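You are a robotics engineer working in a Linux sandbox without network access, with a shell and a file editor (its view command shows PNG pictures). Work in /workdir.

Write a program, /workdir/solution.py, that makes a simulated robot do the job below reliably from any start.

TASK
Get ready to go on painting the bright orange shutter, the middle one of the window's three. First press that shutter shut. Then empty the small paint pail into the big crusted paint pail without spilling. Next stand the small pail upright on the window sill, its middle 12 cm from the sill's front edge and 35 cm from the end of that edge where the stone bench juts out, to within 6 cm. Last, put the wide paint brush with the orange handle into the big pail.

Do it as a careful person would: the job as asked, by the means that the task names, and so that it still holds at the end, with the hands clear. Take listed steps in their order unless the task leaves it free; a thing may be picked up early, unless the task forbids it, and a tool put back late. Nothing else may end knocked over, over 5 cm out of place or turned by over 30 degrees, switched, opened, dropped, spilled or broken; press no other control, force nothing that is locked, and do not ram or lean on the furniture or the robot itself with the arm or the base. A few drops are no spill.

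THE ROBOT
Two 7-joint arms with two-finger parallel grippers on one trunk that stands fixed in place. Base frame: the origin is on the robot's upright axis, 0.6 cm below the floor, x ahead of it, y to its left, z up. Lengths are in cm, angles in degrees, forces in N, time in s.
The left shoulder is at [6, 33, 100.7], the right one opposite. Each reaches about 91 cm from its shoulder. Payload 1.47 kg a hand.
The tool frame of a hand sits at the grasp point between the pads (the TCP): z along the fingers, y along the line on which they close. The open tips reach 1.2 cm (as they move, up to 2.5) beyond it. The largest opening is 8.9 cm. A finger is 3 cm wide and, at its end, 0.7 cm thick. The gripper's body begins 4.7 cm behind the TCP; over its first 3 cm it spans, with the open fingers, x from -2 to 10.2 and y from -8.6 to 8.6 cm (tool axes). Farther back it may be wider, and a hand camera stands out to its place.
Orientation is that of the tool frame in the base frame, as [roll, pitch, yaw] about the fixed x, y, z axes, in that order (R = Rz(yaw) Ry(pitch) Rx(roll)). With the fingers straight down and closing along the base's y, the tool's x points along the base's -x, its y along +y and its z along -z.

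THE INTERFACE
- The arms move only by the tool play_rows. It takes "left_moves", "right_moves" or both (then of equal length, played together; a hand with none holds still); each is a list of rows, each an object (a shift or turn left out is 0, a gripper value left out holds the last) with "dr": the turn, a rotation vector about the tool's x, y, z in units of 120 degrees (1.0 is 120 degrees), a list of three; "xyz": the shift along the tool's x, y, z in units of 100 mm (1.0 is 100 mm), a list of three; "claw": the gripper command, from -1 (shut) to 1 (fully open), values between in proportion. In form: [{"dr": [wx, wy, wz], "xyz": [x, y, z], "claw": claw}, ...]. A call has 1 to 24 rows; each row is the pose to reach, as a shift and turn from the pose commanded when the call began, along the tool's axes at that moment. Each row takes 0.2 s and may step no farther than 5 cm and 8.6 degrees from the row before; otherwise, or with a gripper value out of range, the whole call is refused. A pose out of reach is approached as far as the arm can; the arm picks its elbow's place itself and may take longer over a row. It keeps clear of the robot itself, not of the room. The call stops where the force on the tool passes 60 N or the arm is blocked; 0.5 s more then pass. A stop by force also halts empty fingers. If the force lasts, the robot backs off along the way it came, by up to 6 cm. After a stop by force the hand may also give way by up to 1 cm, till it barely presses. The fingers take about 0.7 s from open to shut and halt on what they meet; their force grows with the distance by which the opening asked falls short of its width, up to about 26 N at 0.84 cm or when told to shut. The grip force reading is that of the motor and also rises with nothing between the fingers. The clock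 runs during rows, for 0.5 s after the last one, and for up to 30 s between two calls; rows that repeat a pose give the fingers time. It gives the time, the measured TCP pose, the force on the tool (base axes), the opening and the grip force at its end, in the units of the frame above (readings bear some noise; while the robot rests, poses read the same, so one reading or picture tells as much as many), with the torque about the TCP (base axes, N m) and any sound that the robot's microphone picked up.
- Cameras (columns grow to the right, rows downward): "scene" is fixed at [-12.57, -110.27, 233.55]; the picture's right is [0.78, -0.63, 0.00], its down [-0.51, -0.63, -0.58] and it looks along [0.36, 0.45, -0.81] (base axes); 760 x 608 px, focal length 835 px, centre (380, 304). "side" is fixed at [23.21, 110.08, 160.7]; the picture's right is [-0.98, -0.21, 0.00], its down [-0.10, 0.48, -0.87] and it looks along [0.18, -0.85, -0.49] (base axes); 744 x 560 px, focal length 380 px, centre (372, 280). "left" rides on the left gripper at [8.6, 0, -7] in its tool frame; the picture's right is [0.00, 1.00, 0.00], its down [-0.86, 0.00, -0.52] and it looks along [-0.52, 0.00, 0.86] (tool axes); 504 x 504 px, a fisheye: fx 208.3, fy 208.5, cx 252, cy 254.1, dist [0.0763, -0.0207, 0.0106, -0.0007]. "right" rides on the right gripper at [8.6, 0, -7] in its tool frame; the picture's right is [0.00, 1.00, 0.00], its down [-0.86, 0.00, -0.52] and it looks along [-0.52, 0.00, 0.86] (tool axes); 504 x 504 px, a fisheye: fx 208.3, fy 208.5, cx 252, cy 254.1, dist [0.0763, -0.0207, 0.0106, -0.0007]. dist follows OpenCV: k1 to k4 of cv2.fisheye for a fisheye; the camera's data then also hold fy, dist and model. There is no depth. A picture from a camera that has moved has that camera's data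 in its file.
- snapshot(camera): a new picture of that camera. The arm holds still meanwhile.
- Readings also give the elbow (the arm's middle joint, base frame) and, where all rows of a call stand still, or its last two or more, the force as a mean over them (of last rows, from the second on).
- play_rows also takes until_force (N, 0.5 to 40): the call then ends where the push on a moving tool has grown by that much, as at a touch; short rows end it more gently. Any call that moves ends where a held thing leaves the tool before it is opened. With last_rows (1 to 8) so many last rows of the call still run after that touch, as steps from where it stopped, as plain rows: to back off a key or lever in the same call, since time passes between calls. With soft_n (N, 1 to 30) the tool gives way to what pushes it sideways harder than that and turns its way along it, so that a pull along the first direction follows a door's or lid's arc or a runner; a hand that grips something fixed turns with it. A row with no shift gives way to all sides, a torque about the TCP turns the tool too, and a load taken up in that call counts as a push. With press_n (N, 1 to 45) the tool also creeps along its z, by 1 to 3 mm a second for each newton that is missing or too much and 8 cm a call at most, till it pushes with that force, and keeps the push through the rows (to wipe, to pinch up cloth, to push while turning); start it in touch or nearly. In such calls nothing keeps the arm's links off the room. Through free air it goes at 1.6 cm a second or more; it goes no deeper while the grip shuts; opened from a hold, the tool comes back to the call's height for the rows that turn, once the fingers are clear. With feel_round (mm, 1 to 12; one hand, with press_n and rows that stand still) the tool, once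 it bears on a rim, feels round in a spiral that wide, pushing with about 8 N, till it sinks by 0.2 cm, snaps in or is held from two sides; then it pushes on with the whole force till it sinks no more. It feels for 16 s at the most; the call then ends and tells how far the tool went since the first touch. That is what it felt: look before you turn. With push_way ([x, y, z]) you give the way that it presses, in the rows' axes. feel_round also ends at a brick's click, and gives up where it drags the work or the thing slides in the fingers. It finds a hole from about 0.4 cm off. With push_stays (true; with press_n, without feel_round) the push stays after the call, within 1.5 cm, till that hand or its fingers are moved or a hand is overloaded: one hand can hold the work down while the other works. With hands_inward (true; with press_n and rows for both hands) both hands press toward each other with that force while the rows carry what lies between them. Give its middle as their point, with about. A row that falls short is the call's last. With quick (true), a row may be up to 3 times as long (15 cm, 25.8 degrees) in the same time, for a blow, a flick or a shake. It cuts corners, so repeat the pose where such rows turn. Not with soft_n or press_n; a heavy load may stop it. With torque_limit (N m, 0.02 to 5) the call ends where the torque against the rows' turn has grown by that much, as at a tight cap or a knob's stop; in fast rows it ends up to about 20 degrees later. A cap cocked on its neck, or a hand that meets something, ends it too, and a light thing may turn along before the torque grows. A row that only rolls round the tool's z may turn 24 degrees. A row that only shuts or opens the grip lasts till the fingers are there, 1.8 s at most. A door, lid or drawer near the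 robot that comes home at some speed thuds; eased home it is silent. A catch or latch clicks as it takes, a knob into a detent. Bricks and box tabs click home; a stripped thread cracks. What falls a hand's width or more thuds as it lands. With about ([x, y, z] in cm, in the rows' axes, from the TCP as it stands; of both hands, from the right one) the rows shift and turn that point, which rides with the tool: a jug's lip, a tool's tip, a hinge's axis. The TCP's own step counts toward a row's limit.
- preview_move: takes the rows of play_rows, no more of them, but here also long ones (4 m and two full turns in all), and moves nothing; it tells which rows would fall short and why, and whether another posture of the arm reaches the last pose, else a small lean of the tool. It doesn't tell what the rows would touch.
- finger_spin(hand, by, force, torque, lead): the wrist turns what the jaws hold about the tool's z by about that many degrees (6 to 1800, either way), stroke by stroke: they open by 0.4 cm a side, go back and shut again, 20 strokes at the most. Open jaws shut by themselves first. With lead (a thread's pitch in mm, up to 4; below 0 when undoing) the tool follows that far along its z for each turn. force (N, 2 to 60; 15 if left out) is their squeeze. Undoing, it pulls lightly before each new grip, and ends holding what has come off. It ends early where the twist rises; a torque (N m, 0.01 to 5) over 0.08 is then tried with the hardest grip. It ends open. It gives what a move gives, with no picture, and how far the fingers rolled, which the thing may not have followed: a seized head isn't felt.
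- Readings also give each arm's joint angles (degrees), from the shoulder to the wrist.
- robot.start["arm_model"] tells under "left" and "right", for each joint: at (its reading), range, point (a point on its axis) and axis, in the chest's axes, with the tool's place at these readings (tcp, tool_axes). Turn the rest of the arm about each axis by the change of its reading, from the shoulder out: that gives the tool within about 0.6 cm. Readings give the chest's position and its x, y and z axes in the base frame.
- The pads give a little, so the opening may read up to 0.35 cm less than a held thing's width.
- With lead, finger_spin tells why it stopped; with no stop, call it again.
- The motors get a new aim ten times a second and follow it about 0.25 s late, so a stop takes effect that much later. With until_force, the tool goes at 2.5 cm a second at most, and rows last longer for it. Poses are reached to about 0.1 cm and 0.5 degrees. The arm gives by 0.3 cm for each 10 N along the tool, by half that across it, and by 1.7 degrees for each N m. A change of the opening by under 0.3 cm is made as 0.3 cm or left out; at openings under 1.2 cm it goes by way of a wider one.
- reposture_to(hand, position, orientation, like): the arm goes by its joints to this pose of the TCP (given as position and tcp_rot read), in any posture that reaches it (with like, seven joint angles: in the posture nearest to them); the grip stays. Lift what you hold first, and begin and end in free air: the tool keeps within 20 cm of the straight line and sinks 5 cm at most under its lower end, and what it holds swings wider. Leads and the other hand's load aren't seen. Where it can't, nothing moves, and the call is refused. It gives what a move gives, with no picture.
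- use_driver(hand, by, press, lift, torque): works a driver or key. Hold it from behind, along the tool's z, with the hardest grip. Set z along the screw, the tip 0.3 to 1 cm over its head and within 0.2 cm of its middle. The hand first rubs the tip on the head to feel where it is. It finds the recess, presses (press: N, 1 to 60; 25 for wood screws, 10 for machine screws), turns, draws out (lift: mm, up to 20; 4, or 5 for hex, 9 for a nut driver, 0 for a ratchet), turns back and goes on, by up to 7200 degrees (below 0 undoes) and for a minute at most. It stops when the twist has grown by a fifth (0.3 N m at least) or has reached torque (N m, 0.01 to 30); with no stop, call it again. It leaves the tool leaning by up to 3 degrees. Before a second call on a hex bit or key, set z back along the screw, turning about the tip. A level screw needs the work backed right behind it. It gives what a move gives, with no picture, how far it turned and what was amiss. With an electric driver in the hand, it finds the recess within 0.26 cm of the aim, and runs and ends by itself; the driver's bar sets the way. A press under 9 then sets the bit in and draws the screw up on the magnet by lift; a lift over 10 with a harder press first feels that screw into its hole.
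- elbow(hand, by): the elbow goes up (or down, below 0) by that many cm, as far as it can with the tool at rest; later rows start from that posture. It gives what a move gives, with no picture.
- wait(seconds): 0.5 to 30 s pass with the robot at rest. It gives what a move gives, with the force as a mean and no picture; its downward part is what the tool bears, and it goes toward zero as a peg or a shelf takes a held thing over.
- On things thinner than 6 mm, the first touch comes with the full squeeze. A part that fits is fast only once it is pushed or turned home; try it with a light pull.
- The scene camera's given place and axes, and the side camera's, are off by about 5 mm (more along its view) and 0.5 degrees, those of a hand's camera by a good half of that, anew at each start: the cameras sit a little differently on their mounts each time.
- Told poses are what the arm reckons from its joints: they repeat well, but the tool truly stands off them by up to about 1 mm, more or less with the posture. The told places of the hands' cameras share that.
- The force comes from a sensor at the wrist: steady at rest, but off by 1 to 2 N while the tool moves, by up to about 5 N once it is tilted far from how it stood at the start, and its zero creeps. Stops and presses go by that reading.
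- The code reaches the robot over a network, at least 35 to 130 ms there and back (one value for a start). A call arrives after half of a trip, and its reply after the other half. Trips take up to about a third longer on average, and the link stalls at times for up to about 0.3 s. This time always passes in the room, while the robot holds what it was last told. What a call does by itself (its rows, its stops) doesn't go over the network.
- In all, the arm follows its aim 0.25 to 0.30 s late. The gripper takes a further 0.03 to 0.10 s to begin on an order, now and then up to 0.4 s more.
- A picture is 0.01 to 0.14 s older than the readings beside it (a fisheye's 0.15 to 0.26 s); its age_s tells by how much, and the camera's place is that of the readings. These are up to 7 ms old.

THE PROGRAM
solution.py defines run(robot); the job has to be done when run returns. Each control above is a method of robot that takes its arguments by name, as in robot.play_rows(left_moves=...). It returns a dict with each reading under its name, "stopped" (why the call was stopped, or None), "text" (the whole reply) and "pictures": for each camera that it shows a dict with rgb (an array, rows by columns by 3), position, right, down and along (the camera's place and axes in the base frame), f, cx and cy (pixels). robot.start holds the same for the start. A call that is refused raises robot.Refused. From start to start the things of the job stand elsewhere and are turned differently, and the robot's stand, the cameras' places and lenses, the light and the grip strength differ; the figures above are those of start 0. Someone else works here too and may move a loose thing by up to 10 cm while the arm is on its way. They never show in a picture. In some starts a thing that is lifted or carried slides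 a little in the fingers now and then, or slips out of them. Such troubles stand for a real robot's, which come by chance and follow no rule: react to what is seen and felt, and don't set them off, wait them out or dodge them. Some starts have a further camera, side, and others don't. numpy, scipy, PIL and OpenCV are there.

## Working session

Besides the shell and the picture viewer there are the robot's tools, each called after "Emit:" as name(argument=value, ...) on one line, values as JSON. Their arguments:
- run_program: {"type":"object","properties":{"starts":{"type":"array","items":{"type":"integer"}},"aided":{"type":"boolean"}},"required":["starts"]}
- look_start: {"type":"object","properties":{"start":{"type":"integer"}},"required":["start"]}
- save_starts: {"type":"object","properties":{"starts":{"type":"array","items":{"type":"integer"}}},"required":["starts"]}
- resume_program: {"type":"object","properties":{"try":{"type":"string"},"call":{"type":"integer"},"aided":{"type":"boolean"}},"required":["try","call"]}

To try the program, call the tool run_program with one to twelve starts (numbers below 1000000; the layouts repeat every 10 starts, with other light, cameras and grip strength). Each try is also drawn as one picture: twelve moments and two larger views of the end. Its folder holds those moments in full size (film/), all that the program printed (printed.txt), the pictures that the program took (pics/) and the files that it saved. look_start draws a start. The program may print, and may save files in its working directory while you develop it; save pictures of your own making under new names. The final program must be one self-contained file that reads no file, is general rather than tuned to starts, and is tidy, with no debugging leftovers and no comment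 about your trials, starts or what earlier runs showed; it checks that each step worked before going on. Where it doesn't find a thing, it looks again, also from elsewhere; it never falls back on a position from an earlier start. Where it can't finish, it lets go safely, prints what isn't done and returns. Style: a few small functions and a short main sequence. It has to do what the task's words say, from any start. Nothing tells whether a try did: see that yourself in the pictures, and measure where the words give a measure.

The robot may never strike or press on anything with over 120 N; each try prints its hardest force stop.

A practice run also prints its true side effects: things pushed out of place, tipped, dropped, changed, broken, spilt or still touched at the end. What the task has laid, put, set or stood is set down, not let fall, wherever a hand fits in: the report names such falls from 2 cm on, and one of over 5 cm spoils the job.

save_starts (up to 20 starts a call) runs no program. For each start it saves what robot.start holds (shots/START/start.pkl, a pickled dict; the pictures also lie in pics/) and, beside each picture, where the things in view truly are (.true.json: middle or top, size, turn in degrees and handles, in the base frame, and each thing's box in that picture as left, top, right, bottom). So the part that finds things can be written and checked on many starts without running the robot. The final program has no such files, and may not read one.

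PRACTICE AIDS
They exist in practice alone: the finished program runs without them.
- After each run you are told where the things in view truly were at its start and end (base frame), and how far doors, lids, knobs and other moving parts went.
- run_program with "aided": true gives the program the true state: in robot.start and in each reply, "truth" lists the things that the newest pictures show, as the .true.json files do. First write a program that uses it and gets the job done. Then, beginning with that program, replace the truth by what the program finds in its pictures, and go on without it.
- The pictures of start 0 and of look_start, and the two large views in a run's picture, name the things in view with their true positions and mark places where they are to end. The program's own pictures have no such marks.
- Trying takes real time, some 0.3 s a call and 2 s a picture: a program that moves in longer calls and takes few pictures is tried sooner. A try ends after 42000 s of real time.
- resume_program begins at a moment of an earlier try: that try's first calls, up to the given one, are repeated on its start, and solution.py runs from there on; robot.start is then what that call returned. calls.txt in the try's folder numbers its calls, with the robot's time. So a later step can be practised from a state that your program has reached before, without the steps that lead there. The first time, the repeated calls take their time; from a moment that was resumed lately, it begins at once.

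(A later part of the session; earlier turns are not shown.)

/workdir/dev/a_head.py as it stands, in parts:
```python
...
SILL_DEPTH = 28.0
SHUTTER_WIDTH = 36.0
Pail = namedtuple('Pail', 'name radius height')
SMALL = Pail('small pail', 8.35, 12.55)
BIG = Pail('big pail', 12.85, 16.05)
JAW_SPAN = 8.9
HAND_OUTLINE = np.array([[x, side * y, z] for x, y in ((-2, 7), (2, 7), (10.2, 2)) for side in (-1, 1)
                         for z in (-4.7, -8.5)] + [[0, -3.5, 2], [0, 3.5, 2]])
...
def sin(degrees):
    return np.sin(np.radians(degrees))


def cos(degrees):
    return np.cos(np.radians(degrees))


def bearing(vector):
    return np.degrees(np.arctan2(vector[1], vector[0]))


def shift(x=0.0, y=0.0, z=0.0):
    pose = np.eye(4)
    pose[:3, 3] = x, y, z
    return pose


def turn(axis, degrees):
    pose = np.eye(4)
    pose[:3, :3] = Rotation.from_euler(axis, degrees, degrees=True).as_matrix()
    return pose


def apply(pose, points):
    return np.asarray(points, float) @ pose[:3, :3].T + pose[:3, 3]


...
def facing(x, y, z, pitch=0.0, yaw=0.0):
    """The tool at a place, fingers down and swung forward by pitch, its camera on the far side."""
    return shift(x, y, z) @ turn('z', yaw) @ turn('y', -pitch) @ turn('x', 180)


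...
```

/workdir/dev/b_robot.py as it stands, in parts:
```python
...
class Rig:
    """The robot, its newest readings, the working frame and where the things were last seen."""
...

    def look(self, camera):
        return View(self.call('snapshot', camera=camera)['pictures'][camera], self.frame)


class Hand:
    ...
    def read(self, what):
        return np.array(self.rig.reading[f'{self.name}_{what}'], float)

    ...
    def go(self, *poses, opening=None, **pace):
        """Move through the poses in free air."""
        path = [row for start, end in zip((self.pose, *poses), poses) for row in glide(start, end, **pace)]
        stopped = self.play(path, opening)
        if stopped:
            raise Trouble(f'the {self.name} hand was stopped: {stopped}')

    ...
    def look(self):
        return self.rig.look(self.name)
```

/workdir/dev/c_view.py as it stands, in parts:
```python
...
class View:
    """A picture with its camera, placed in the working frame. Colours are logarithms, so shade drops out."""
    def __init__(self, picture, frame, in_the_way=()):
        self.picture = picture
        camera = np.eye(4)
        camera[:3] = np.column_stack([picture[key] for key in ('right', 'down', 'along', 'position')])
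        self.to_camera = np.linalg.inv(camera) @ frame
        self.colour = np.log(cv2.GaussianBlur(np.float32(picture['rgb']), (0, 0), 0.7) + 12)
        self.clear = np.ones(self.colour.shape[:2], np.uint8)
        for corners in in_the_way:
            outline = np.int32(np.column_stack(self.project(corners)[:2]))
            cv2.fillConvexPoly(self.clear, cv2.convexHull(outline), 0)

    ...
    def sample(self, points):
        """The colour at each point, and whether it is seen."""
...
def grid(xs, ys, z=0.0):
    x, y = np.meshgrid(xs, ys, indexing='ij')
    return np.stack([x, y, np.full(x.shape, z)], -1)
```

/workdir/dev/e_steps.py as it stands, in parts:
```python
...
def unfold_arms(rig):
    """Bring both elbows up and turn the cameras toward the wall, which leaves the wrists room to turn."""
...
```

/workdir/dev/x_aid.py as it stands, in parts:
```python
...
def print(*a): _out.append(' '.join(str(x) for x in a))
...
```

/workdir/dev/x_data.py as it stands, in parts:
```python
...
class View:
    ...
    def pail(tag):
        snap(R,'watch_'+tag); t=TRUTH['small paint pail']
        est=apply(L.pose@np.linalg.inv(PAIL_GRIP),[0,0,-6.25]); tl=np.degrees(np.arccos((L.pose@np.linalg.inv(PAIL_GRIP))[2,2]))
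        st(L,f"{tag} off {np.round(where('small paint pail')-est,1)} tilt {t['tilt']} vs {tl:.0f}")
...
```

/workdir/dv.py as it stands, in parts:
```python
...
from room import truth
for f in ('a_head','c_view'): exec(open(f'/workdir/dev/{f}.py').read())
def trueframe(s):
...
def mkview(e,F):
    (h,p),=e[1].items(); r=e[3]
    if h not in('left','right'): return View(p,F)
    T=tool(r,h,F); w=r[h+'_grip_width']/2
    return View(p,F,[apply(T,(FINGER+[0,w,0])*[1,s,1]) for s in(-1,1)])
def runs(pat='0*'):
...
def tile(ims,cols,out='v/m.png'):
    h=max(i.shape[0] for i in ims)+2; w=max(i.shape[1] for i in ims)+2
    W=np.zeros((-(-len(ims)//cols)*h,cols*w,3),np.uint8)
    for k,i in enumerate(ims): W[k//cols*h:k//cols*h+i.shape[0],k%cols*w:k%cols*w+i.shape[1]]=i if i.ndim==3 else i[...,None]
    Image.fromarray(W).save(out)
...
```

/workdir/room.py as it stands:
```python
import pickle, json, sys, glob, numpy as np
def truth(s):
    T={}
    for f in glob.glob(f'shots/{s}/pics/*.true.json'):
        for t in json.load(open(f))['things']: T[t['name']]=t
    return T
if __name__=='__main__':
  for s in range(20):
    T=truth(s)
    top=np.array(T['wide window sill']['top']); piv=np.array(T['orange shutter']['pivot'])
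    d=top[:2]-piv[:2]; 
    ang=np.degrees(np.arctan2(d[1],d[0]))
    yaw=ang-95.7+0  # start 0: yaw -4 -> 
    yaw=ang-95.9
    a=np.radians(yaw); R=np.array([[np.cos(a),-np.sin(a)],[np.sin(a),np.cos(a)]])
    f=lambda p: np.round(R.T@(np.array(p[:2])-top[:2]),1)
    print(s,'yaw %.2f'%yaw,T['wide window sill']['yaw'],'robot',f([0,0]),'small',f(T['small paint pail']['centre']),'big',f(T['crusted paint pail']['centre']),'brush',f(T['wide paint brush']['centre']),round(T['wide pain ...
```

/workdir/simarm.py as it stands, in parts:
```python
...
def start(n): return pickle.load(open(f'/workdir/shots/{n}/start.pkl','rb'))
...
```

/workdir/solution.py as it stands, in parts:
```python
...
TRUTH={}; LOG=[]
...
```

View /workdir/v/m.png

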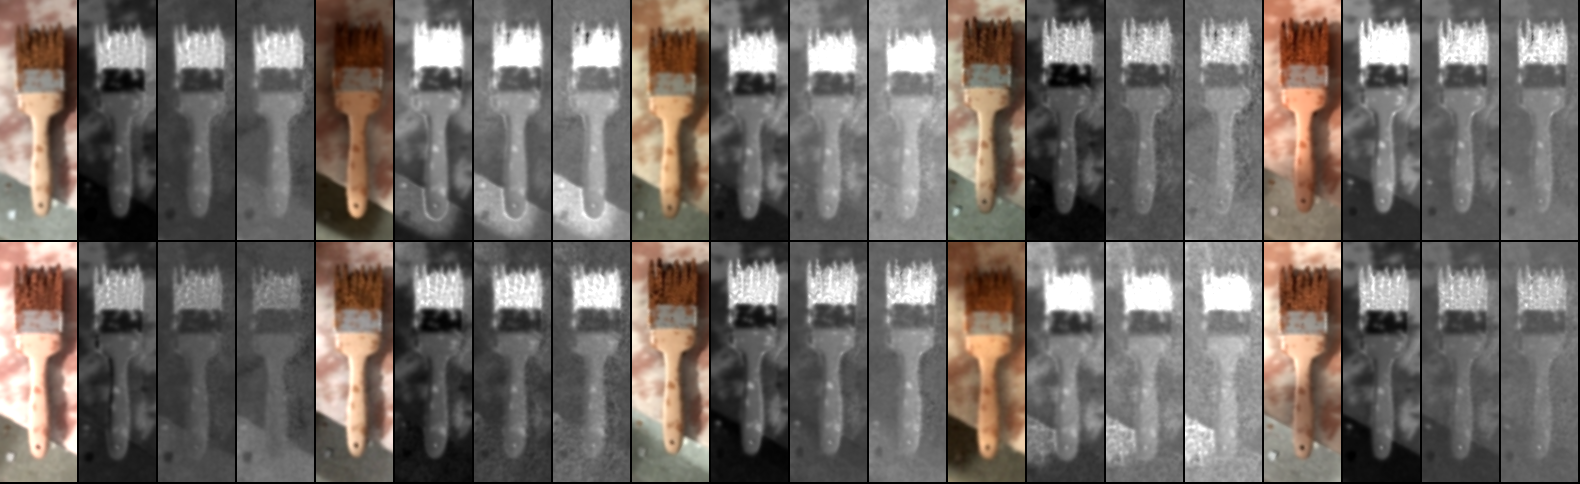

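View /workdir/v/n.png

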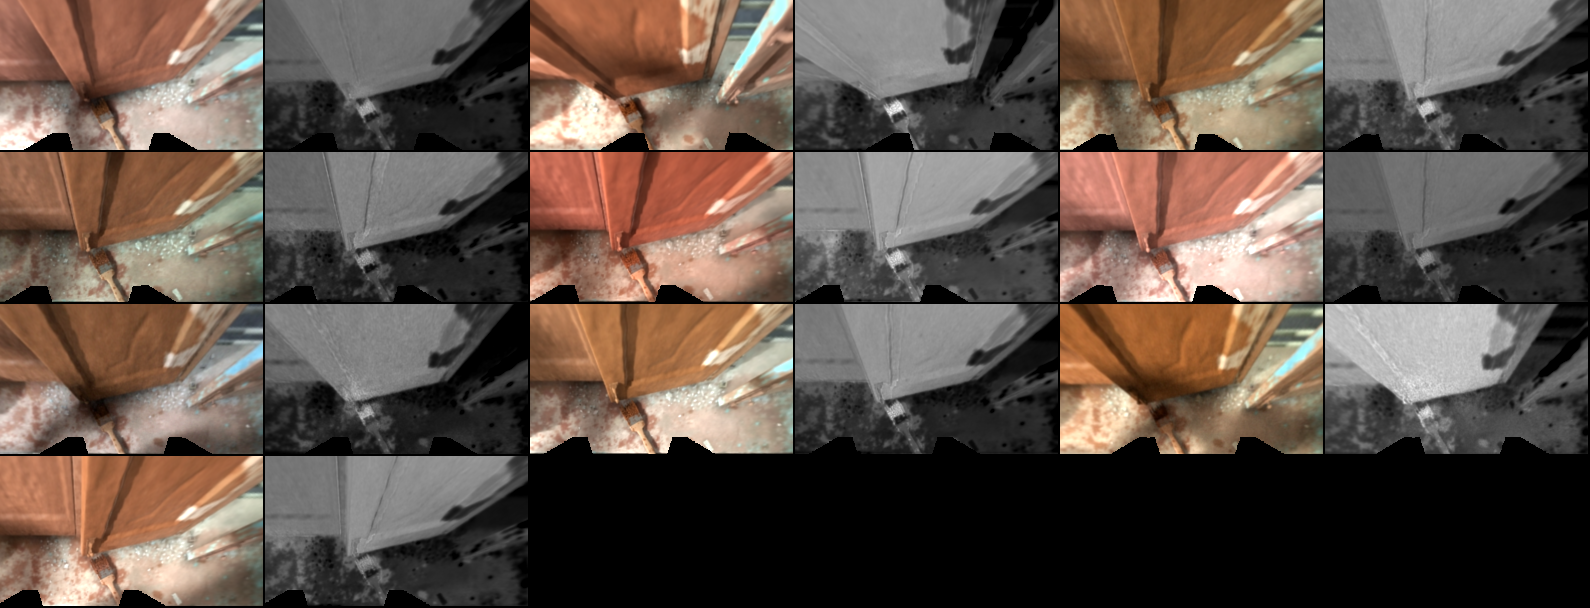

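```bash
cd /workdir && cat > dev/d_find.py <<'E'


def warmth(colour):
    return colour[..., 0] - colour[..., 2]


def edges(warm, light, cm):
    """Edge directions with strengths up to 1: signed for warmth, and at twice the angle, unsigned, for light."""
    def slope(image):
        slopes = [ndimage.gaussian_filter(image, max(0.2 / cm, 1), order=order) / cm for order in ((1, 0), (0, 1))]
        return np.array(slopes) / np.sqrt(slopes[0] ** 2 + slopes[1] ** 2 + 0.1 ** 2)

    x, y = slope(light)
    return np.dstack([*slope(warm), 0.7 * (x * x - y * y), 1.4 * x * y]).astype(np.float32)


def match(view, shape, size, height, xs, ys, headings=(0,)):
    """The place and heading on a level grid where an orange shape's outline fits best, and how well."""
    cm = xs[1] - xs[0]
    margin = int(size / cm) + 3
    padded = [along[0] + cm * np.arange(-margin, len(along) + margin) for along in (xs, ys)]
    colour, seen = view.sample(grid(*padded, height))
    found = edges(warmth(colour), colour[..., 1], cm) * ndimage.binary_erosion(seen, iterations=2)[..., None]
    patch, fits = grid(*[cm * np.arange(-margin, margin + 1)] * 2), []
    for heading in headings:
        inside = np.clip(shape(*np.moveaxis(apply(turn('z', -heading), patch), -1, 0)[:2]) / cm + 0.5, 0, 1)
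        wanted = edges(0.2 * inside, 0.2 * inside, cm)
        fits.append(cv2.matchTemplate(found, wanted, cv2.TM_CCORR) / (wanted ** 2).sum())
    k, i, j = np.unravel_index(np.argmax(fits), np.shape(fits))
    return xs[i], ys[j], headings[k], fits[k][i, j]


def around(middle, reach, step):
    return middle + np.arange(-reach, reach + step / 2, step)


# ---------------------------------------------------------------- finding things in pictures

def find_pail(view, pail):
    """The middle of the pail's rim, or None."""
    def disc(x, y):
        return pail.radius - np.hypot(x, y)

    rim = view, disc, pail.radius, pail.height - 0.4
    x, y, _, fit = match(*rim, np.arange(0, SILL_DEPTH - 5, 0.4), around(view.position[1], 60, 0.4))
    x, y, _, _ = match(*rim, around(x, 0.6, 0.15), around(y, 0.6, 0.15))
    find_pail.fit = fit
    return np.array([x, y])


def brush_shape(x, y):
    """How deep a point lies in the brush's handle or in its bristles, which point along x."""
    half_width = np.interp(x, [-9.8, -9, -6, 0, 2.8, 3.8], [0.3, 1.0, 1.27, 1.0, 1.15, 2.8])
    return np.minimum(half_width - abs(y), np.maximum(7.8 - abs(x + 2), 2.7 - abs(x - 11.6)))


def find_brush(view):
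    """The pose of the brush as it lies on the sill, or None."""
    brush = view, brush_shape, 15, 1.3
    x, y, heading, _ = match(*brush, np.arange(-3, SILL_DEPTH, 0.4), around(view.position[1], 36, 0.4),
                             range(-180, 180, 4))
    x, y, heading, fit = match(*brush, around(x, 0.9, 0.15), around(y, 0.9, 0.15), around(heading, 4, 1))
    find_brush.fit = fit, _
    return shift(x, y) @ turn('z', heading)


def find_shutter(view):
    """Where along the wall the most orange shutter is hinged and how far it stands open, or None."""
    hinges, angles = around(view.position[1], 45, 1.0), np.arange(-3, 40, 0.5)
    hinge, angle, out = np.meshgrid(hinges, angles, np.linspace(0.5, SHUTTER_WIDTH - 0.5, 36), indexing='ij')

    def strip(before, height):
        colour, seen = view.sample(np.stack([SHUTTER_FACE - out * sin(angle) - before, hinge + out * cos(angle),
                                             np.full(out.shape, height)], -1))
        return np.where(seen, warmth(colour), np.nan).mean(-1)

    step = strip(0, 1.2) - strip(1.0, 0)
    fit = np.nan_to_num(step + strip(0, 3) + strip(0, 5), nan=-9)
    i, j = np.unravel_index(np.argmax(fit), fit.shape)
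    find_shutter.fit = step[i, j], fit[i, j], fit[abs(hinges-hinges[i]) > 10].max()
    return hinges[i], angles[j]
E
sed -i 's/^SHUTTER_WIDTH = 36.0/SHUTTER_FACE = 27.5\nSHUTTER_WIDTH = 36.0/' dev/a_head.py
sed -i 's/^        self.to_camera = np.linalg.inv(camera) @ frame/&\n        self.position = np.linalg.inv(self.to_camera)[:3, 3]/' dev/c_view.py
sed -i "s/for f in ('a_head','c_view')/for f in ('a_head','c_view','d_find')/" dv.py
cat > v4.py <<'E'
from dv import *
import time
for n,L,s,F in runs():
    out=[]; t0=time.time()
    for k,e in enumerate(L):
        v=mkview(e,F); tag=e[0]; where=lambda nm: apply(np.linalg.inv(F),e[2][nm]['centre'])[:2]
        if k<2 or tag.endswith(('small_pail','take_pail')):
            p=find_pail(v,SMALL); out.append('S%d %.1f/%.2f'%(k,np.linalg.norm(p-where('small paint pail')),find_pail.fit))
        if k<2 or tag.endswith(('big_pail','put_brush')):
            p=find_pail(v,BIG); out.append('B%d %.1f/%.2f'%(k,np.linalg.norm(p-where('crusted paint pail')),find_pail.fit))
    print(n,' '.join(sorted(out,key=lambda s:s[0])),round(time.time()-t0,1)); out=[]; t0=time.time()
    for k,e in enumerate(L):
        v=mkview(e,F); tag=e[0]; where=lambda nm: apply(np.linalg.inv(F),e[2][nm]['centre'])[:2]
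        if tag.endswith(('seek_brush','take_brush')):
            B=shift(*where('wide paint brush'))@turn('z',e[2]['wide paint brush']['yaw']-bearing(F[:2,0])); D=np.linalg.inv(B)@find_brush(v)
            out.append('br %.1f %.1f %.0f /%.2f %.2f'%(*D[:2,3],bearing(D[:2,0]),*find_brush.fit))
        if k==5: find_brush(v); out.append('nobr %.2f %.2f'%find_brush.fit)
        if tag.endswith('seek_shutter'):
            h,a=find_shutter(v); out.append('sh %.0f %.1f /%.2f %.2f %.2f'%(h,a,*find_shutter.fit))
        if k==3:
            find_pail(v,SMALL); a=find_pail.fit; out.append('nopail %.2f'%(a))
    print('     ',' | '.join(out),round(time.time()-t0,1))
E
python3 v4.py
```

```text
007_start1 B0 1.7/0.56 B1 1.7/0.80 B6 0.6/1.13 B8 0.7/1.10 B9 0.5/0.45 B10 0.4/0.84 B12 0.6/1.14 B15 0.3/0.80 B16 0.4/0.97 S0 1.4/0.89 S1 0.8/0.84 S5 0.2/1.19 S7 0.2/0.85 S11 0.5/1.13 0.4
      sh -162 11.5 /0.34 1.52 1.33 | sh -161 12.0 /0.36 1.57 1.33 | nopail 0.37 | sh -162 -1.5 /0.28 1.53 1.46 | nobr 0.47 0.56 | br -0.6 -0.4 2 /0.74 0.87 | br 0.3 -1.8 8 /0.54 0.61 2.4
007_start4 B0 1.7/1.02 B1 1.5/1.12 B6 0.2/1.06 B8 0.7/1.02 B9 1.3/0.66 B10 0.4/0.81 B12 0.7/1.15 B15 0.7/1.07 B16 0.5/1.25 S0 0.4/1.00 S1 0.9/1.10 S5 0.2/1.18 S7 0.1/0.88 S11 0.4/1.23 0.3
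      sh -161 10.5 /0.45 1.96 1.59 | sh -161 11.0 /0.43 1.91 1.73 | nopail 0.38 | sh -163 -2.5 /0.41 1.97 1.79 | nobr 0.47 0.57 | br -0.4 -0.5 1 /0.81 0.93 | br -0.3 -0.3 1 /0.75 0.85 2.5
008_start0 B0 2.4/0.79 B1 1.4/0.66 B6 0.9/0.98 B8 0.9/0.86 B9 1.1/0.51 B10 1.0/0.75 B12 0.9/1.00 B15 0.8/0.76 B16 0.7/0.86 S0 1.4/0.86 S1 0.7/0.85 S5 0.2/1.16 S7 0.2/0.82 S11 0.2/1.11 0.3
      sh -163 11.0 /0.44 1.98 1.75 | sh -163 12.0 /0.50 2.12 1.79 | nopail 0.38 | sh -163 1.0 /0.52 2.21 2.07 | nobr 0.47 0.56 | br -1.0 -0.1 -0 /0.83 0.94 | br -0.6 -0.4 1 /0.53 0.62 2.4
008_start2 B0 1.6/1.00 B1 0.5/1.00 B6 0.3/1.14 B8 0.2/1.11 B9 0.1/0.56 B10 0.1/0.80 B12 0.2/1.18 B15 0.4/0.94 B16 0.4/1.16 S0 0.7/1.03 S1 0.9/0.93 S5 0.3/1.06 S7 0.3/0.75 S11 0.4/1.15 0.3
      sh -86 36.5 /0.17 1.68 1.59 | sh -160 10.5 /0.43 1.75 1.48 | nopail 0.41 | sh -163 -3.0 /0.36 1.76 1.59 | nobr 0.47 0.63 | br 0.1 -0.1 1 /0.82 0.91 | br 0.0 0.1 1 /0.47 0.59 2.5
008_start3 B0 1.3/0.75 B1 2.2/0.88 B6 0.5/1.06 B8 0.4/1.06 B9 0.5/0.58 B10 0.4/0.75 B12 0.7/1.15 B15 0.1/0.87 B16 0.4/1.09 S0 0.6/0.91 S1 1.2/0.89 S5 0.5/1.15 S7 0.8/0.79 S11 0.8/1.15 0.3
      sh -87 39.5 /0.07 2.16 1.90 | sh -161 10.0 /0.41 2.11 1.82 | nopail 0.38 | sh -162 -3.0 /0.30 2.05 1.88 | nobr 0.48 0.59 | br -0.0 -0.4 0 /0.80 0.93 | br 0.1 -0.2 1 /0.52 0.64 2.4
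008_start5 B0 1.8/0.91 B1 1.6/0.80 B6 1.1/0.94 B8 1.0/0.98 B9 0.6/0.50 B10 0.3/0.71 B12 0.8/0.98 B15 0.3/0.87 B16 0.2/1.09 S0 0.8/0.94 S1 1.4/0.78 S5 0.1/1.11 S7 0.2/0.79 S11 0.2/1.24 0.4
      sh -88 39.5 /0.27 2.37 1.69 | sh -100 14.0 /0.05 1.52 1.47 | nopail 0.36 | sh -100 14.5 /0.05 1.51 1.50 | nobr 0.57 0.63 | br -0.4 -0.2 1 /0.74 0.83 | br -0.1 -1.4 8 /0.51 0.60 2.6
008_start6 B0 1.3/1.03 B1 0.4/1.02 B6 0.8/1.15 B8 0.5/1.17 B9 0.7/0.58 B10 0.5/0.80 B12 0.7/1.19 B15 0.4/0.93 B16 0.2/1.09 S0 0.3/1.09 S1 0.3/1.11 S5 0.2/1.17 S7 0.4/0.90 S11 0.2/1.15 0.4
      sh -161 10.0 /0.40 1.81 1.48 | sh -162 10.5 /0.41 1.81 1.49 | nopail 0.43 | sh -162 -3.0 /0.40 1.88 1.70 | nobr 0.47 0.54 | br -0.3 -0.4 -0 /0.82 0.90 | br -0.3 -0.4 2 /0.61 0.71 2.5
008_start7 B0 1.3/0.86 B1 1.9/0.87 B6 0.4/1.14 B8 0.3/1.11 B9 0.7/0.63 B10 0.3/0.78 B12 0.6/1.18 B15 0.5/0.90 B16 0.6/1.20 S0 0.4/1.07 S1 1.1/0.99 S5 0.4/1.09 S7 0.2/0.84 S11 0.6/1.16 0.3
      sh -159 10.5 /0.40 1.78 1.69 | sh -160 9.5 /0.40 1.92 1.65 | nopail 0.38 | sh -163 -3.0 /0.27 1.77 1.64 | nobr 0.48 0.59 | br 0.2 -0.4 1 /0.81 0.92 | br 0.4 -0.4 2 /0.53 0.64 2.4
008_start8 B0 0.3/1.16 B1 0.8/1.21 B6 0.9/1.20 B8 0.9/1.19 B9 0.5/0.68 B10 0.5/0.91 B12 1.1/1.19 S0 1.0/1.14 S1 1.7/1.21 S5 0.7/1.23 S7 0.4/0.92 S11 0.8/1.23 0.3
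      sh -162 11.0 /0.59 2.69 2.23 | sh -162 11.5 /0.56 2.62 2.18 | nopail 0.36 | sh -162 -2.0 /0.51 2.61 2.42 | nobr 0.53 0.61 | br -0.7 -0.3 0 /0.80 0.91 | br -0.3 -0.2 0 /0.72 0.82 2.4
008_start9 B0 0.9/1.00 B1 0.6/1.02 B6 0.7/1.14 B8 0.7/1.13 B9 0.5/0.56 B10 0.4/0.84 B12 0.7/1.17 B15 0.3/0.85 B16 0.3/1.04 S0 0.6/1.09 S1 0.5/1.07 S5 0.2/1.12 S7 0.4/0.79 S11 0.3/1.15 0.4
      sh -162 11.0 /0.38 1.69 1.66 | sh -162 11.0 /0.46 1.93 1.61 | nopail 0.41 | sh -162 -2.5 /0.42 1.95 1.79 | nobr 0.47 0.59 | br -0.5 -0.2 1 /0.76 0.84 | br -0.3 -1.7 7 /0.42 0.52 2.4
```

```bash
cd /workdir && python3 - <<'E'
p='dev/d_find.py'; s=open(p).read()
i=s.index('def find_pail')
s=s[:i]+'''def find_level(views, xs, ys, heights):
    """The height at which the specks in two views, taken side by side, fall on each other."""
    def agreement(height):
        (a, seen_a), (b, seen_b) = (view.sample(grid(xs, ys, height)) for view in views)
        both = ndimage.binary_erosion(seen_a & seen_b, iterations=4)
        a, b = (ndimage.gaussian_filter(colour[..., 1], 1.3, order=(0, 2)) * both for colour in (a, b))
        alike = 2 * ndimage.gaussian_filter(a * b, 3) / (ndimage.gaussian_filter(a * a + b * b, 3) + 2e-5)
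        return (np.maximum(alike, 0) ** 4).sum()

    rough = max(heights, key=agreement)
    return max(around(rough, 0.5, 0.1), key=agreement)


def line_strength(views, points):
    """For each row of points, how sharply the colour changes across it in all the views."""
    strengths = []
    for view in views:
        colour, seen = view.sample(points)
        steps = np.gradient(np.dstack([colour[..., 1], 2 * (colour[..., 0] - colour[..., 1])]), axis=0)
        steps = np.median(steps * ndimage.minimum_filter1d(seen, 3, axis=0)[..., None], axis=1)
        strengths.append(np.linalg.norm(steps - ndimage.median_filter(steps, (15, 1)), axis=1))
    return np.prod(ndimage.gaussian_filter1d(strengths, 1.0, axis=1), axis=0) ** (1 / len(views))


def find_sill(views, xs, ys, heights):
    """The sill's frame within the working frame, from its top, its foot at the wall and the bench's side."""
    level = shift(0, ys.mean(), find_level(views, xs, ys, heights))
    across, fits = np.arange(xs[0] - 10, xs[-1] + 10, 0.25), []
    depth = int(SILL_DEPTH / 0.25)
    for yaw in around(0, 15, 0.25):
        lines = line_strength(views, apply(level @ turn('z', yaw), grid(across, around(0, 36, 1))))
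        both = np.sqrt(ndimage.maximum_filter1d(lines, 5)[:-depth] * lines[depth:])
        fits.append((both.max(), yaw, across[both.argmax()]))
    fit, yaw, front = max(fits)
    edge = level @ turn('z', yaw) @ shift(front)
    along = np.arange(0, 90, 0.25)
    lines = line_strength(views, apply(edge, grid(np.arange(-14, -1, 0.5), along)).swapaxes(0, 1))
    find_sill.fit = fit, lines.max(), lines[abs(along - along[lines.argmax()]) > 2].max()
    return edge @ shift(0, along[lines.argmax()])


def find_pail(view, pail):
    """The middle of the pail's rim, or None."""
    def disc(x, y):
        return pail.radius - np.hypot(x, y)

    rim = view, disc, pail.radius, pail.height - 0.4
    x, y, _, fit = match(*rim, np.arange(0, SILL_DEPTH - 5, 0.4), around(view.position[1], 70, 0.4))
    find_pail.fit = fit
    return np.array(match(*rim, around(x, 0.6, 0.15), around(y, 0.6, 0.15))[:2]) if fit > 0.58 else None


def brush_shape(x, y):
    """How deep a point lies in the brush's handle or in its bristles, which point along x."""
    half_width = np.interp(x, [-10.1, -9.3, -6.3, -0.3, 2.5, 3.5], [0.3, 1.0, 1.27, 1.0, 1.15, 2.8])
    return np.minimum(half_width - abs(y), np.maximum(7.8 - abs(x + 2.3), 2.7 - abs(x - 11.3)))


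def fit_brush(view, near, needed):
    """The pose of the brush if it lies close to the given one, or None."""
    x, y, heading, fit = match(view, brush_shape, 15, 1.3, around(near[0, 3], 1.5, 0.15),
                               around(near[1, 3], 1.5, 0.15), around(bearing(near[:2, 0]), 3, 1))
    fit_brush.fit = fit
    return shift(x, y) @ turn('z', heading) if fit > needed else None


def find_brush(view):
    """The pose of the brush wherever it lies on the sill, or None."""
    x, y, heading, _ = match(view, brush_shape, 15, 1.3, np.arange(-3, SILL_DEPTH, 0.3),
                             around(view.position[1], 30, 0.3), range(-180, 180, 4))
    return fit_brush(view, shift(x, y) @ turn('z', heading), 0.62)


def find_shutter(view, end):
    """Where the most orange shutter short of y = end is hinged and how far it stands open, or None."""
    hinges, angles = np.arange(end - 120, end - SHUTTER_WIDTH), np.arange(-2, 40.0)
    hinge, angle, face, out = np.meshgrid(hinges, angles, around(SILL_DEPTH - 1, 2.4, 0.6),
                                          np.linspace(0.5, SHUTTER_WIDTH - 0.5, 18), indexing='ij')

    def strip(before, height):
        colour, seen = view.sample(np.stack([face - out * sin(angle) - before, hinge + out * cos(angle),
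                                             np.full(out.shape, height)], -1))
        return np.where(seen, warmth(colour), np.nan).mean(-1)

    foot = strip(0, 0.9) - strip(0.5, 0)
    best = np.unravel_index(np.argmax(np.nan_to_num(foot + strip(0, 4), nan=-9)), foot.shape)
    fit = np.nan_to_num(foot + strip(0, 4), nan=-9); find_shutter.fit = foot[best], face[best][0], fit[best], fit[abs(hinges-hinges[best[0]]) > 15].max()
    return (hinges[best[0]], angles[best[1]]) if foot[best] > 0.1 else None
'''
open(p,'w').write(s)
E
sed -i '/^SHUTTER_FACE/d' dev/a_head.py
cat > v5.py <<'E'
from dv import *
import time
for n,L,s,F in runs():
    out=[]; t0=time.time()
    V=[mkview(e,np.eye(4)) for e in L[:2]]
    G=find_sill(V,np.arange(20,90,.5),around(33,36,.5),np.arange(62,82,.5)); D=np.linalg.inv(F)@G
    out.append('sill %.1f %.1f %.1f yaw %.2f /%.3f %.3f %.3f'%(*(apply(D,[12,-35,0])-[12,-35,0]),bearing(D[:2,0]),*find_sill.fit)); t1=time.time()
    for k,e in enumerate(L):
        v=mkview(e,F); tag=e[0]; where=lambda nm: apply(np.linalg.inv(F),e[2][nm]['centre'])[:2]
        if tag.endswith('seek_shutter'):
            h,a=find_shutter(v,where('crusted paint pail')[1]-20); out.append('%.0f %.0f /%.2f %.1f %.2f %.2f'%(h,a,*find_shutter.fit))
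    print(n[-6:],' | '.join(out),round(t1-t0,1),round(time.time()-t1,1))
E
python3 v5.py
```

```text
start1 sill 0.2 -0.5 -0.6 yaw -0.52 /0.017 0.082 0.048 | -165 14 /0.30 28.8 0.89 0.68 | -165 14 /0.32 28.8 0.91 0.68 | -164 1 /0.28 28.2 0.90 0.78 1.1 0.9
start4 sill -11.9 -57.8 -0.6 yaw 4.94 /0.014 0.004 0.000 | -163 12 /0.39 28.2 1.16 0.83 | -164 12 /0.37 28.2 1.11 0.84 | -164 0 /0.39 28.2 1.17 0.99 1.0 0.7
start0 sill 0.2 8.8 -0.3 yaw -0.64 /0.023 0.066 0.053 | -164 13 /0.35 28.2 1.12 0.90 | -163 13 /0.39 27.6 1.20 0.91 | -164 0 /0.41 27.0 1.25 1.09 0.9 0.8
start2 sill -22.5 -32.5 -0.7 yaw -1.61 /0.022 0.000 0.000 | -166 13 /0.36 29.4 0.97 0.77 | -163 13 /0.40 28.8 1.07 0.77 | -163 0 /0.40 28.8 1.11 0.94 0.9 0.6
start3 sill 0.7 -0.7 -0.5 yaw -0.08 /0.028 0.074 0.053 | -165 13 /0.34 29.4 1.12 0.91 | -163 13 /0.40 28.8 1.25 0.92 | -165 0 /0.41 28.8 1.28 1.12 0.9 0.7
start5 sill 1.1 0.4 -0.8 yaw 0.04 /0.023 0.055 0.043 | -163 13 /0.27 28.8 0.82 0.64 | -163 13 /0.30 28.8 0.90 0.66 | -165 1 /0.29 28.8 0.89 0.79 1.0 1.0
start6 sill -15.0 -47.0 -0.4 yaw -3.03 /0.020 0.005 0.001 | -164 13 /0.37 28.8 1.09 0.75 | -163 13 /0.36 28.2 1.04 0.76 | -164 -1 /0.37 28.2 1.10 0.94 0.9 0.9
start7 sill 0.8 8.6 -0.6 yaw -0.01 /0.025 0.065 0.056 | -165 13 /0.39 29.4 1.09 0.86 | -164 12 /0.43 28.8 1.18 0.85 | -163 1 /0.41 29.4 1.21 1.04 0.9 0.7
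start8 sill -12.5 -49.0 -0.9 yaw 4.62 /0.013 0.005 0.001 | -162 12 /0.45 27.6 1.49 1.13 | -163 12 /0.40 27.6 1.43 1.10 | -163 -1 /0.39 27.6 1.43 1.30 0.9 0.7
start9 sill 0.0 8.4 -0.2 yaw 0.85 /0.025 0.061 0.050 | -163 13 /0.32 28.2 0.98 0.80 | -163 13 /0.41 28.2 1.13 0.82 | -163 0 /0.40 28.2 1.17 0.99 0.9 0.7
```

```bash
cd /workdir && cat > v6.py <<'E'
from dv import *
import matplotlib; matplotlib.use('Agg'); import matplotlib.pyplot as plt
f,ax=plt.subplots(4,2,figsize=(14,9)); ims=[]
for n,L,s,F in runs():
    for col,k in enumerate((0,11)):
        v=mkview(L[k],F)
        xs=np.arange(-15,42,.25); C,seen=v.sample(grid(xs,np.arange(-62,-3,.5))); C[~seen]=np.nan; p=np.nanmedian(C[...,1],1); q=np.nanmedian(C[...,0]-C[...,1],1)
        ax[0,col].plot(xs,p-p[70]); ax[1,col].plot(xs,q-q[70])
        ys=np.arange(-30,25,.25); C,seen=v.sample(grid(np.arange(-14,-1,.5),ys)); C[~seen]=np.nan; p=np.nanmedian(C[...,1],0); q=np.nanmedian(C[...,0]-C[...,1],0)
        ax[2,col].plot(ys,p-p[130]); ax[3,col].plot(ys,q-q[125:140].mean())
plt.tight_layout(); plt.savefig('v/m.png',dpi=90)
E
python3 v6.py 2>&1 | tail -3
```

```text
    import matplotlib; matplotlib.use('Agg'); import matplotlib.pyplot as plt
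    ^^^^^^^^^^^^^^^^^
ModuleNotFoundError: No module named 'matplotlib'
```

View /workdir/v/m.png

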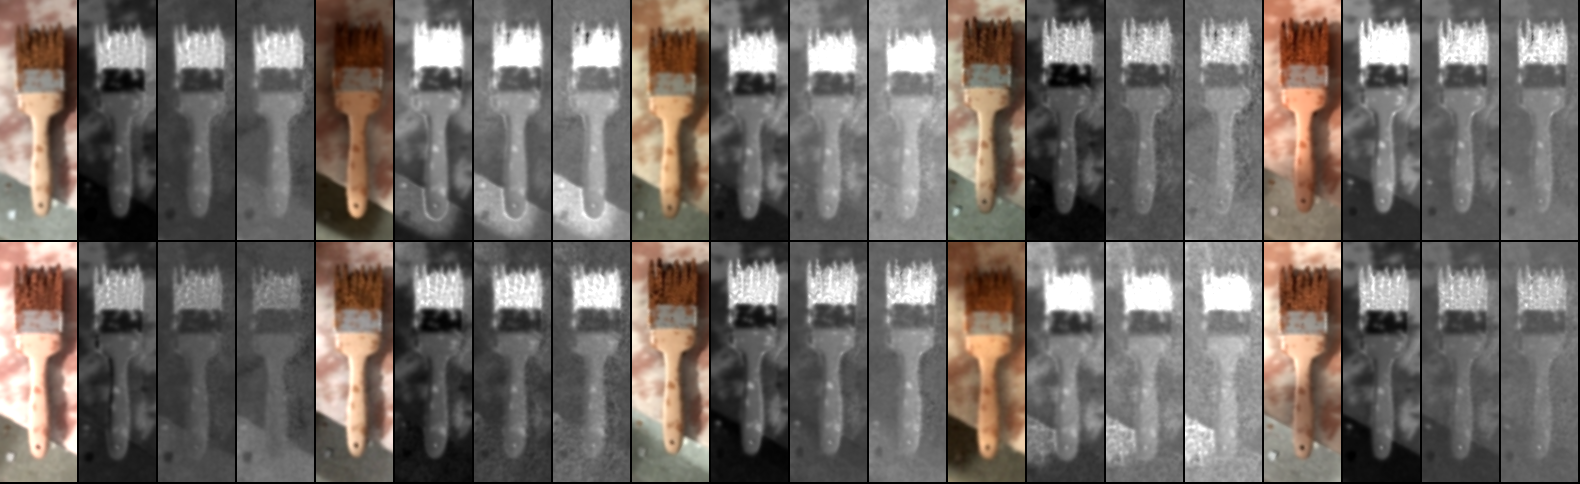

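```bash
cd /workdir && cat > v6.py <<'E'
from dv import *
import warnings; warnings.simplefilter('ignore')
P=[np.full((170,560,3),255,np.uint8) for _ in range(8)]
def plot(i,x,y,lo,hi,c):
    ok=np.isfinite(y); u=(x-x[0])/(x[-1]-x[0])*559
    for t in range(-30,45,10): 
        if x[0]<=t<=x[-1]: uu=int(np.interp(t,x,u)); P[i][::4,uu]=120; cv2.putText(P[i],str(t),(uu+2,166),0,.35,(0,0,0))
    cv2.polylines(P[i],[np.int32(np.c_[u,(hi-y)/(hi-lo)*170][ok])],False,c,1,cv2.LINE_AA)
rs=np.random.RandomState(0)
for n,L,s,F in runs():
    c=rs.randint(0,220,3).tolist()
    for col,k in enumerate((0,11)):
        v=mkview(L[k],F)
        xs=np.arange(-15,42,.25); C,seen=v.sample(grid(xs,np.arange(-62,-3,.5))); C[~seen]=np.nan; p=np.nanmedian(C[...,1],1); q=np.nanmedian(C[...,0]-C[...,1],1)
        plot(col,xs,p-p[70],-2,1,c); plot(2+col,xs,q-q[70],-.4,.5,c)
        ys=np.arange(-30,25,.25); C,seen=v.sample(grid(np.arange(-14,-1,.5),ys)); C[~seen]=np.nan; p=np.nanmedian(C[...,1],0); q=np.nanmedian(C[...,0]-C[...,1],0)
        plot(4+col,ys,p-p[130],-1.5,1,c); plot(6+col,ys,q-q[125:140].mean(),-.35,.15,c)
tile(P,2)
E
python3 v6.py 2>&1 | tail -3
```

```text
(no output)
```

View /workdir/v/m.png

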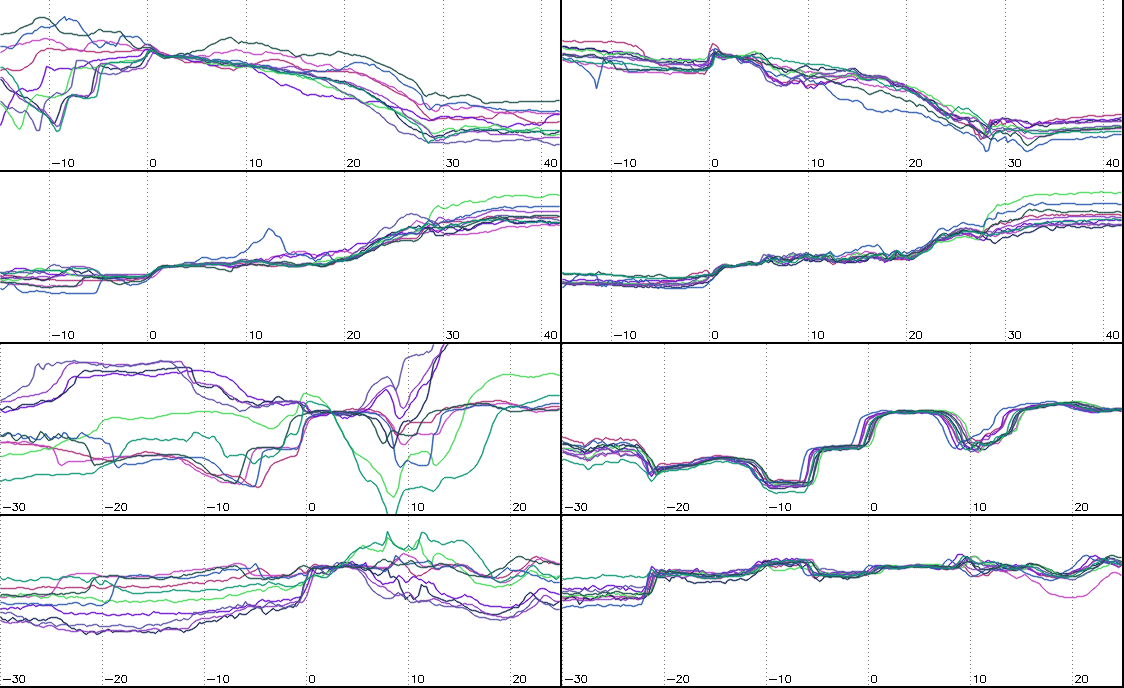

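```bash
cd /workdir && python3 - <<'E'
p='dev/d_find.py'; s=open(p).read()
i=s.index('def find_level'); j=s.index('def find_pail')
s=s[:i]+'''def find_level(views):
    """The spot under two views, taken side by side, at the height where their specks fall on each other."""
    x, y, z = np.mean([view.position for view in views], axis=0)

    def agreement(height):
        points = grid(around(x + 25, 35, 0.5), around(y, 36, 0.5), height)
        (a, seen_a), (b, seen_b) = (view.sample(points) for view in views)
        both = ndimage.binary_erosion(seen_a & seen_b, iterations=4)
        a, b = (ndimage.gaussian_filter(colour[..., 1], 1.3, order=(0, 2)) * both for colour in (a, b))
        alike = 2 * ndimage.gaussian_filter(a * b, 3) / (ndimage.gaussian_filter(a * a + b * b, 3) + 2e-5)
        return (np.maximum(alike, 0) ** 4).sum()

    rough = max(np.arange(z - 70, z - 30, 0.5), key=agreement)
    return shift(x, y, max(around(rough, 0.5, 0.1), key=agreement))


def rise(view, points, tint, width):
    """For each row of points, how much of it steps up in a tint from the rows before to the rows after."""
    colour, seen = view.sample(points)
    step = 2.5 * width * ndimage.gaussian_filter(colour @ tint, (width, 1), order=(1, 0), mode='nearest')
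    return (np.tanh(step) * ndimage.minimum_filter1d(seen, 2 * width + 1, axis=0)).mean(axis=1)


def find_sill(views):
    """The sill's frame: its top is redder than what lies before its edges, and the wall behind is dark."""
    level, fits = find_level(views[-2:]), []
    across, along = np.arange(-20, 80, 0.25), np.arange(0, 90, 0.25)
    for yaw in around(0, 14, 0.25):
        points = apply(level @ turn('z', yaw), grid(across, around(-20, 50, 1)))
        front = np.mean([rise(view, points, [12, -10, 0], 2) for view in views], axis=0)
        wall = np.mean([rise(view, points, [0, -0.5, -0.5], 20) for view in views], axis=0)
        both = np.maximum(front, 0) * np.interp(across + SILL_DEPTH - 5, across, wall, right=0)
        fits.append((both.max(), yaw, across[both.argmax()], both[abs(across - across[both.argmax()]) > 3].max()))
    fit, yaw, offset, rival = max(fits)
    edge = level @ turn('z', yaw) @ shift(offset)
    points = apply(edge, grid(np.arange(-14, -1, 0.5), along)).swapaxes(0, 1)
    bench = np.mean([rise(view, points, [8, -5, 0], 2) for view in views], axis=0)
    find_sill.fit = fit, rival, bench.max(), bench[abs(along - along[bench.argmax()]) > 3].max()
    return edge @ shift(0, along[bench.argmax()])


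'''+s[j:]
s=s.replace("around(SILL_DEPTH - 1, 2.4, 0.6)","around(SILL_DEPTH + 0.5, 3, 0.6)")
open(p,'w').write(s)
E
cat > v5.py <<'E'
from dv import *
import time
for n,L,s,F in runs():
    out=[]; t0=time.time()
    for ks in ((0,1),(5,11,0,1)):
        V=[mkview(L[k],np.eye(4)) for k in ks]
        G=find_sill(V); D=np.linalg.inv(F)@G
        out.append('sill %4.1f %4.1f %4.1f yaw %5.2f /%.3f %.3f  %.2f %.2f'%(*(apply(D,[12,-35,0])-[12,-35,0]),bearing(D[:2,0]),*find_sill.fit)); t1=time.time()
    print(n[-6:],' | '.join(out),round(t1-t0,1))
E
python3 v5.py
```

```text
start1 sill  0.6 -0.2 -0.7 yaw -0.52 /0.228 0.086  0.83 0.47 | sill  0.1 -0.2 -0.7 yaw -0.77 /0.211 0.042  0.78 0.52 6.1
start4 sill -12.6 -46.1 -0.5 yaw  5.44 /0.145 0.126  0.30 0.17 | sill  0.1  0.9 -0.5 yaw  0.19 /0.139 0.049  0.57 0.44 6.1
start0 sill  0.1 -0.3 -0.4 yaw -1.14 /0.179 0.114  0.61 0.57 | sill  0.1 -0.4 -0.4 yaw -0.89 /0.188 0.049  0.69 0.57 6.2
start2 sill  0.1 12.7 -0.6 yaw  0.39 /0.227 0.109  0.65 0.52 | sill  0.5  0.2 -0.6 yaw  0.39 /0.173 0.044  0.51 0.46 6.2
start3 sill  0.4 -0.6 -0.5 yaw -0.08 /0.234 0.117  0.83 0.41 | sill  0.4 -0.1 -0.5 yaw -0.58 /0.217 0.051  0.47 0.45 6.4
start5 sill  0.6  0.7 -0.8 yaw  0.04 /0.248 0.130  0.51 0.49 | sill  0.3  0.3 -0.8 yaw -0.21 /0.217 0.058  0.61 0.52 6.2
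start6 sill  0.4  0.0 -0.3 yaw  0.22 /0.171 0.090  0.47 0.40 | sill  0.6 -0.4 -0.3 yaw -0.28 /0.192 0.045  0.62 0.40 6.1
start7 sill  0.3 -0.3 -0.6 yaw -0.51 /0.201 0.118  0.54 0.51 | sill  0.1  0.4 -0.6 yaw -0.51 /0.178 0.055  0.54 0.35 6.1
start8 sill -13.3 -39.5 -1.0 yaw  4.62 /0.138 0.089  0.34 0.16 | sill  0.5  1.2 -1.0 yaw -0.13 /0.101 0.029  0.44 0.39 6.0
start9 sill  0.0 -0.3 -0.2 yaw  0.60 /0.244 0.219  0.83 0.62 | sill  0.2 -0.2 -0.2 yaw  0.10 /0.178 0.077  0.72 0.50 5.7
```

```bash
cd /workdir && python3 - <<'E'
p='dev/d_find.py'; s=open(p).read()
s=s.replace("np.arange(0, SILL_DEPTH - 5, 0.4), around(view.position[1], 70, 0.4))","around(view.position[0] + 15, 40, 0.4), around(view.position[1], 70, 0.4))")
s=s.replace("grid(around(x + 25, 35, 0.5), around(y, 36, 0.5), height)","grid(around(x + 15, 30, 0.5), around(y, 36, 0.5), height)")
open(p,'w').write(s)
p='dev/b_robot.py'; s=open(p).read()
s=s.replace('''
    def look(self, camera):
        return View(self.call('snapshot', camera=camera)['pictures'][camera], self.frame)
''','')
s=s.replace('''        return self.rig.look(self.name)
''','''        """A view from the hand's camera, once the arm has settled."""
        self.rig.call('wait', seconds=0.5)
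        finger = FINGER_OUTLINE + [0, self.read('grip_width') / 2, 0]
        picture = self.rig.call('snapshot', camera=self.name)['pictures'][self.name]
        return View(picture, self.rig.frame, [apply(self.pose, finger * [1, side, 1]) for side in (-1, 1)])
''')
open(p,'w').write(s)
p='dev/a_head.py'; s=open(p).read()
s=s.replace("HAND_OUTLINE =","""FINGER_OUTLINE = np.array([[x, y, z] for x in (-1.7, 1.7)
                           for y, z in ((-0.1, 2.4), (1.2, 2.4), (4.2, -3), (4.2, -4.7), (-0.1, -4.7))])
HAND_OUTLINE =""")
open(p,'w').write(s)
E
cat > dev/x_survey.py <<'E'

import pickle
LOG=[]; TRUTH={}
_call=Rig.call
def call(self,control,**a):
    r=_call(self,control,**a)
    for t in r.get('truth') or []: TRUTH[t['name']]=t
    if control=='snapshot': LOG.append(('survey',{c:dict(p) for c,p in r['pictures'].items()},dict(TRUTH),{k:v for k,v in self.reading.items() if k not in('pictures','text','truth','arm_model')}))
    return r
Rig.call=call
def run(robot):
    rig=Rig(robot); hand=rig.left; views=[]
    for t in robot.start['truth']: TRUTH[t['name']]=t
    try:
        unfold_arms(rig)
        for y in (45,21):
            hand.go(facing(33,y,116,30)); views.append(hand.look())
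        rig.frame=shift(z=find_level(views)[2,3])
        x,y=find_pail(hand.look(),SMALL)
        for aside in (24,-4):
            hand.go(facing(max(31,x-14),y+aside,34,20)); hand.look(); q=hand.read('joint angles')
        print(q.round())
    finally: pickle.dump((LOG,{}),open('log.pkl','wb'))
E
cat dev/a_head.py dev/b_robot.py dev/c_view.py dev/d_find.py dev/e_steps.py dev/x_survey.py > solution.py
```

```text
(no output)
```

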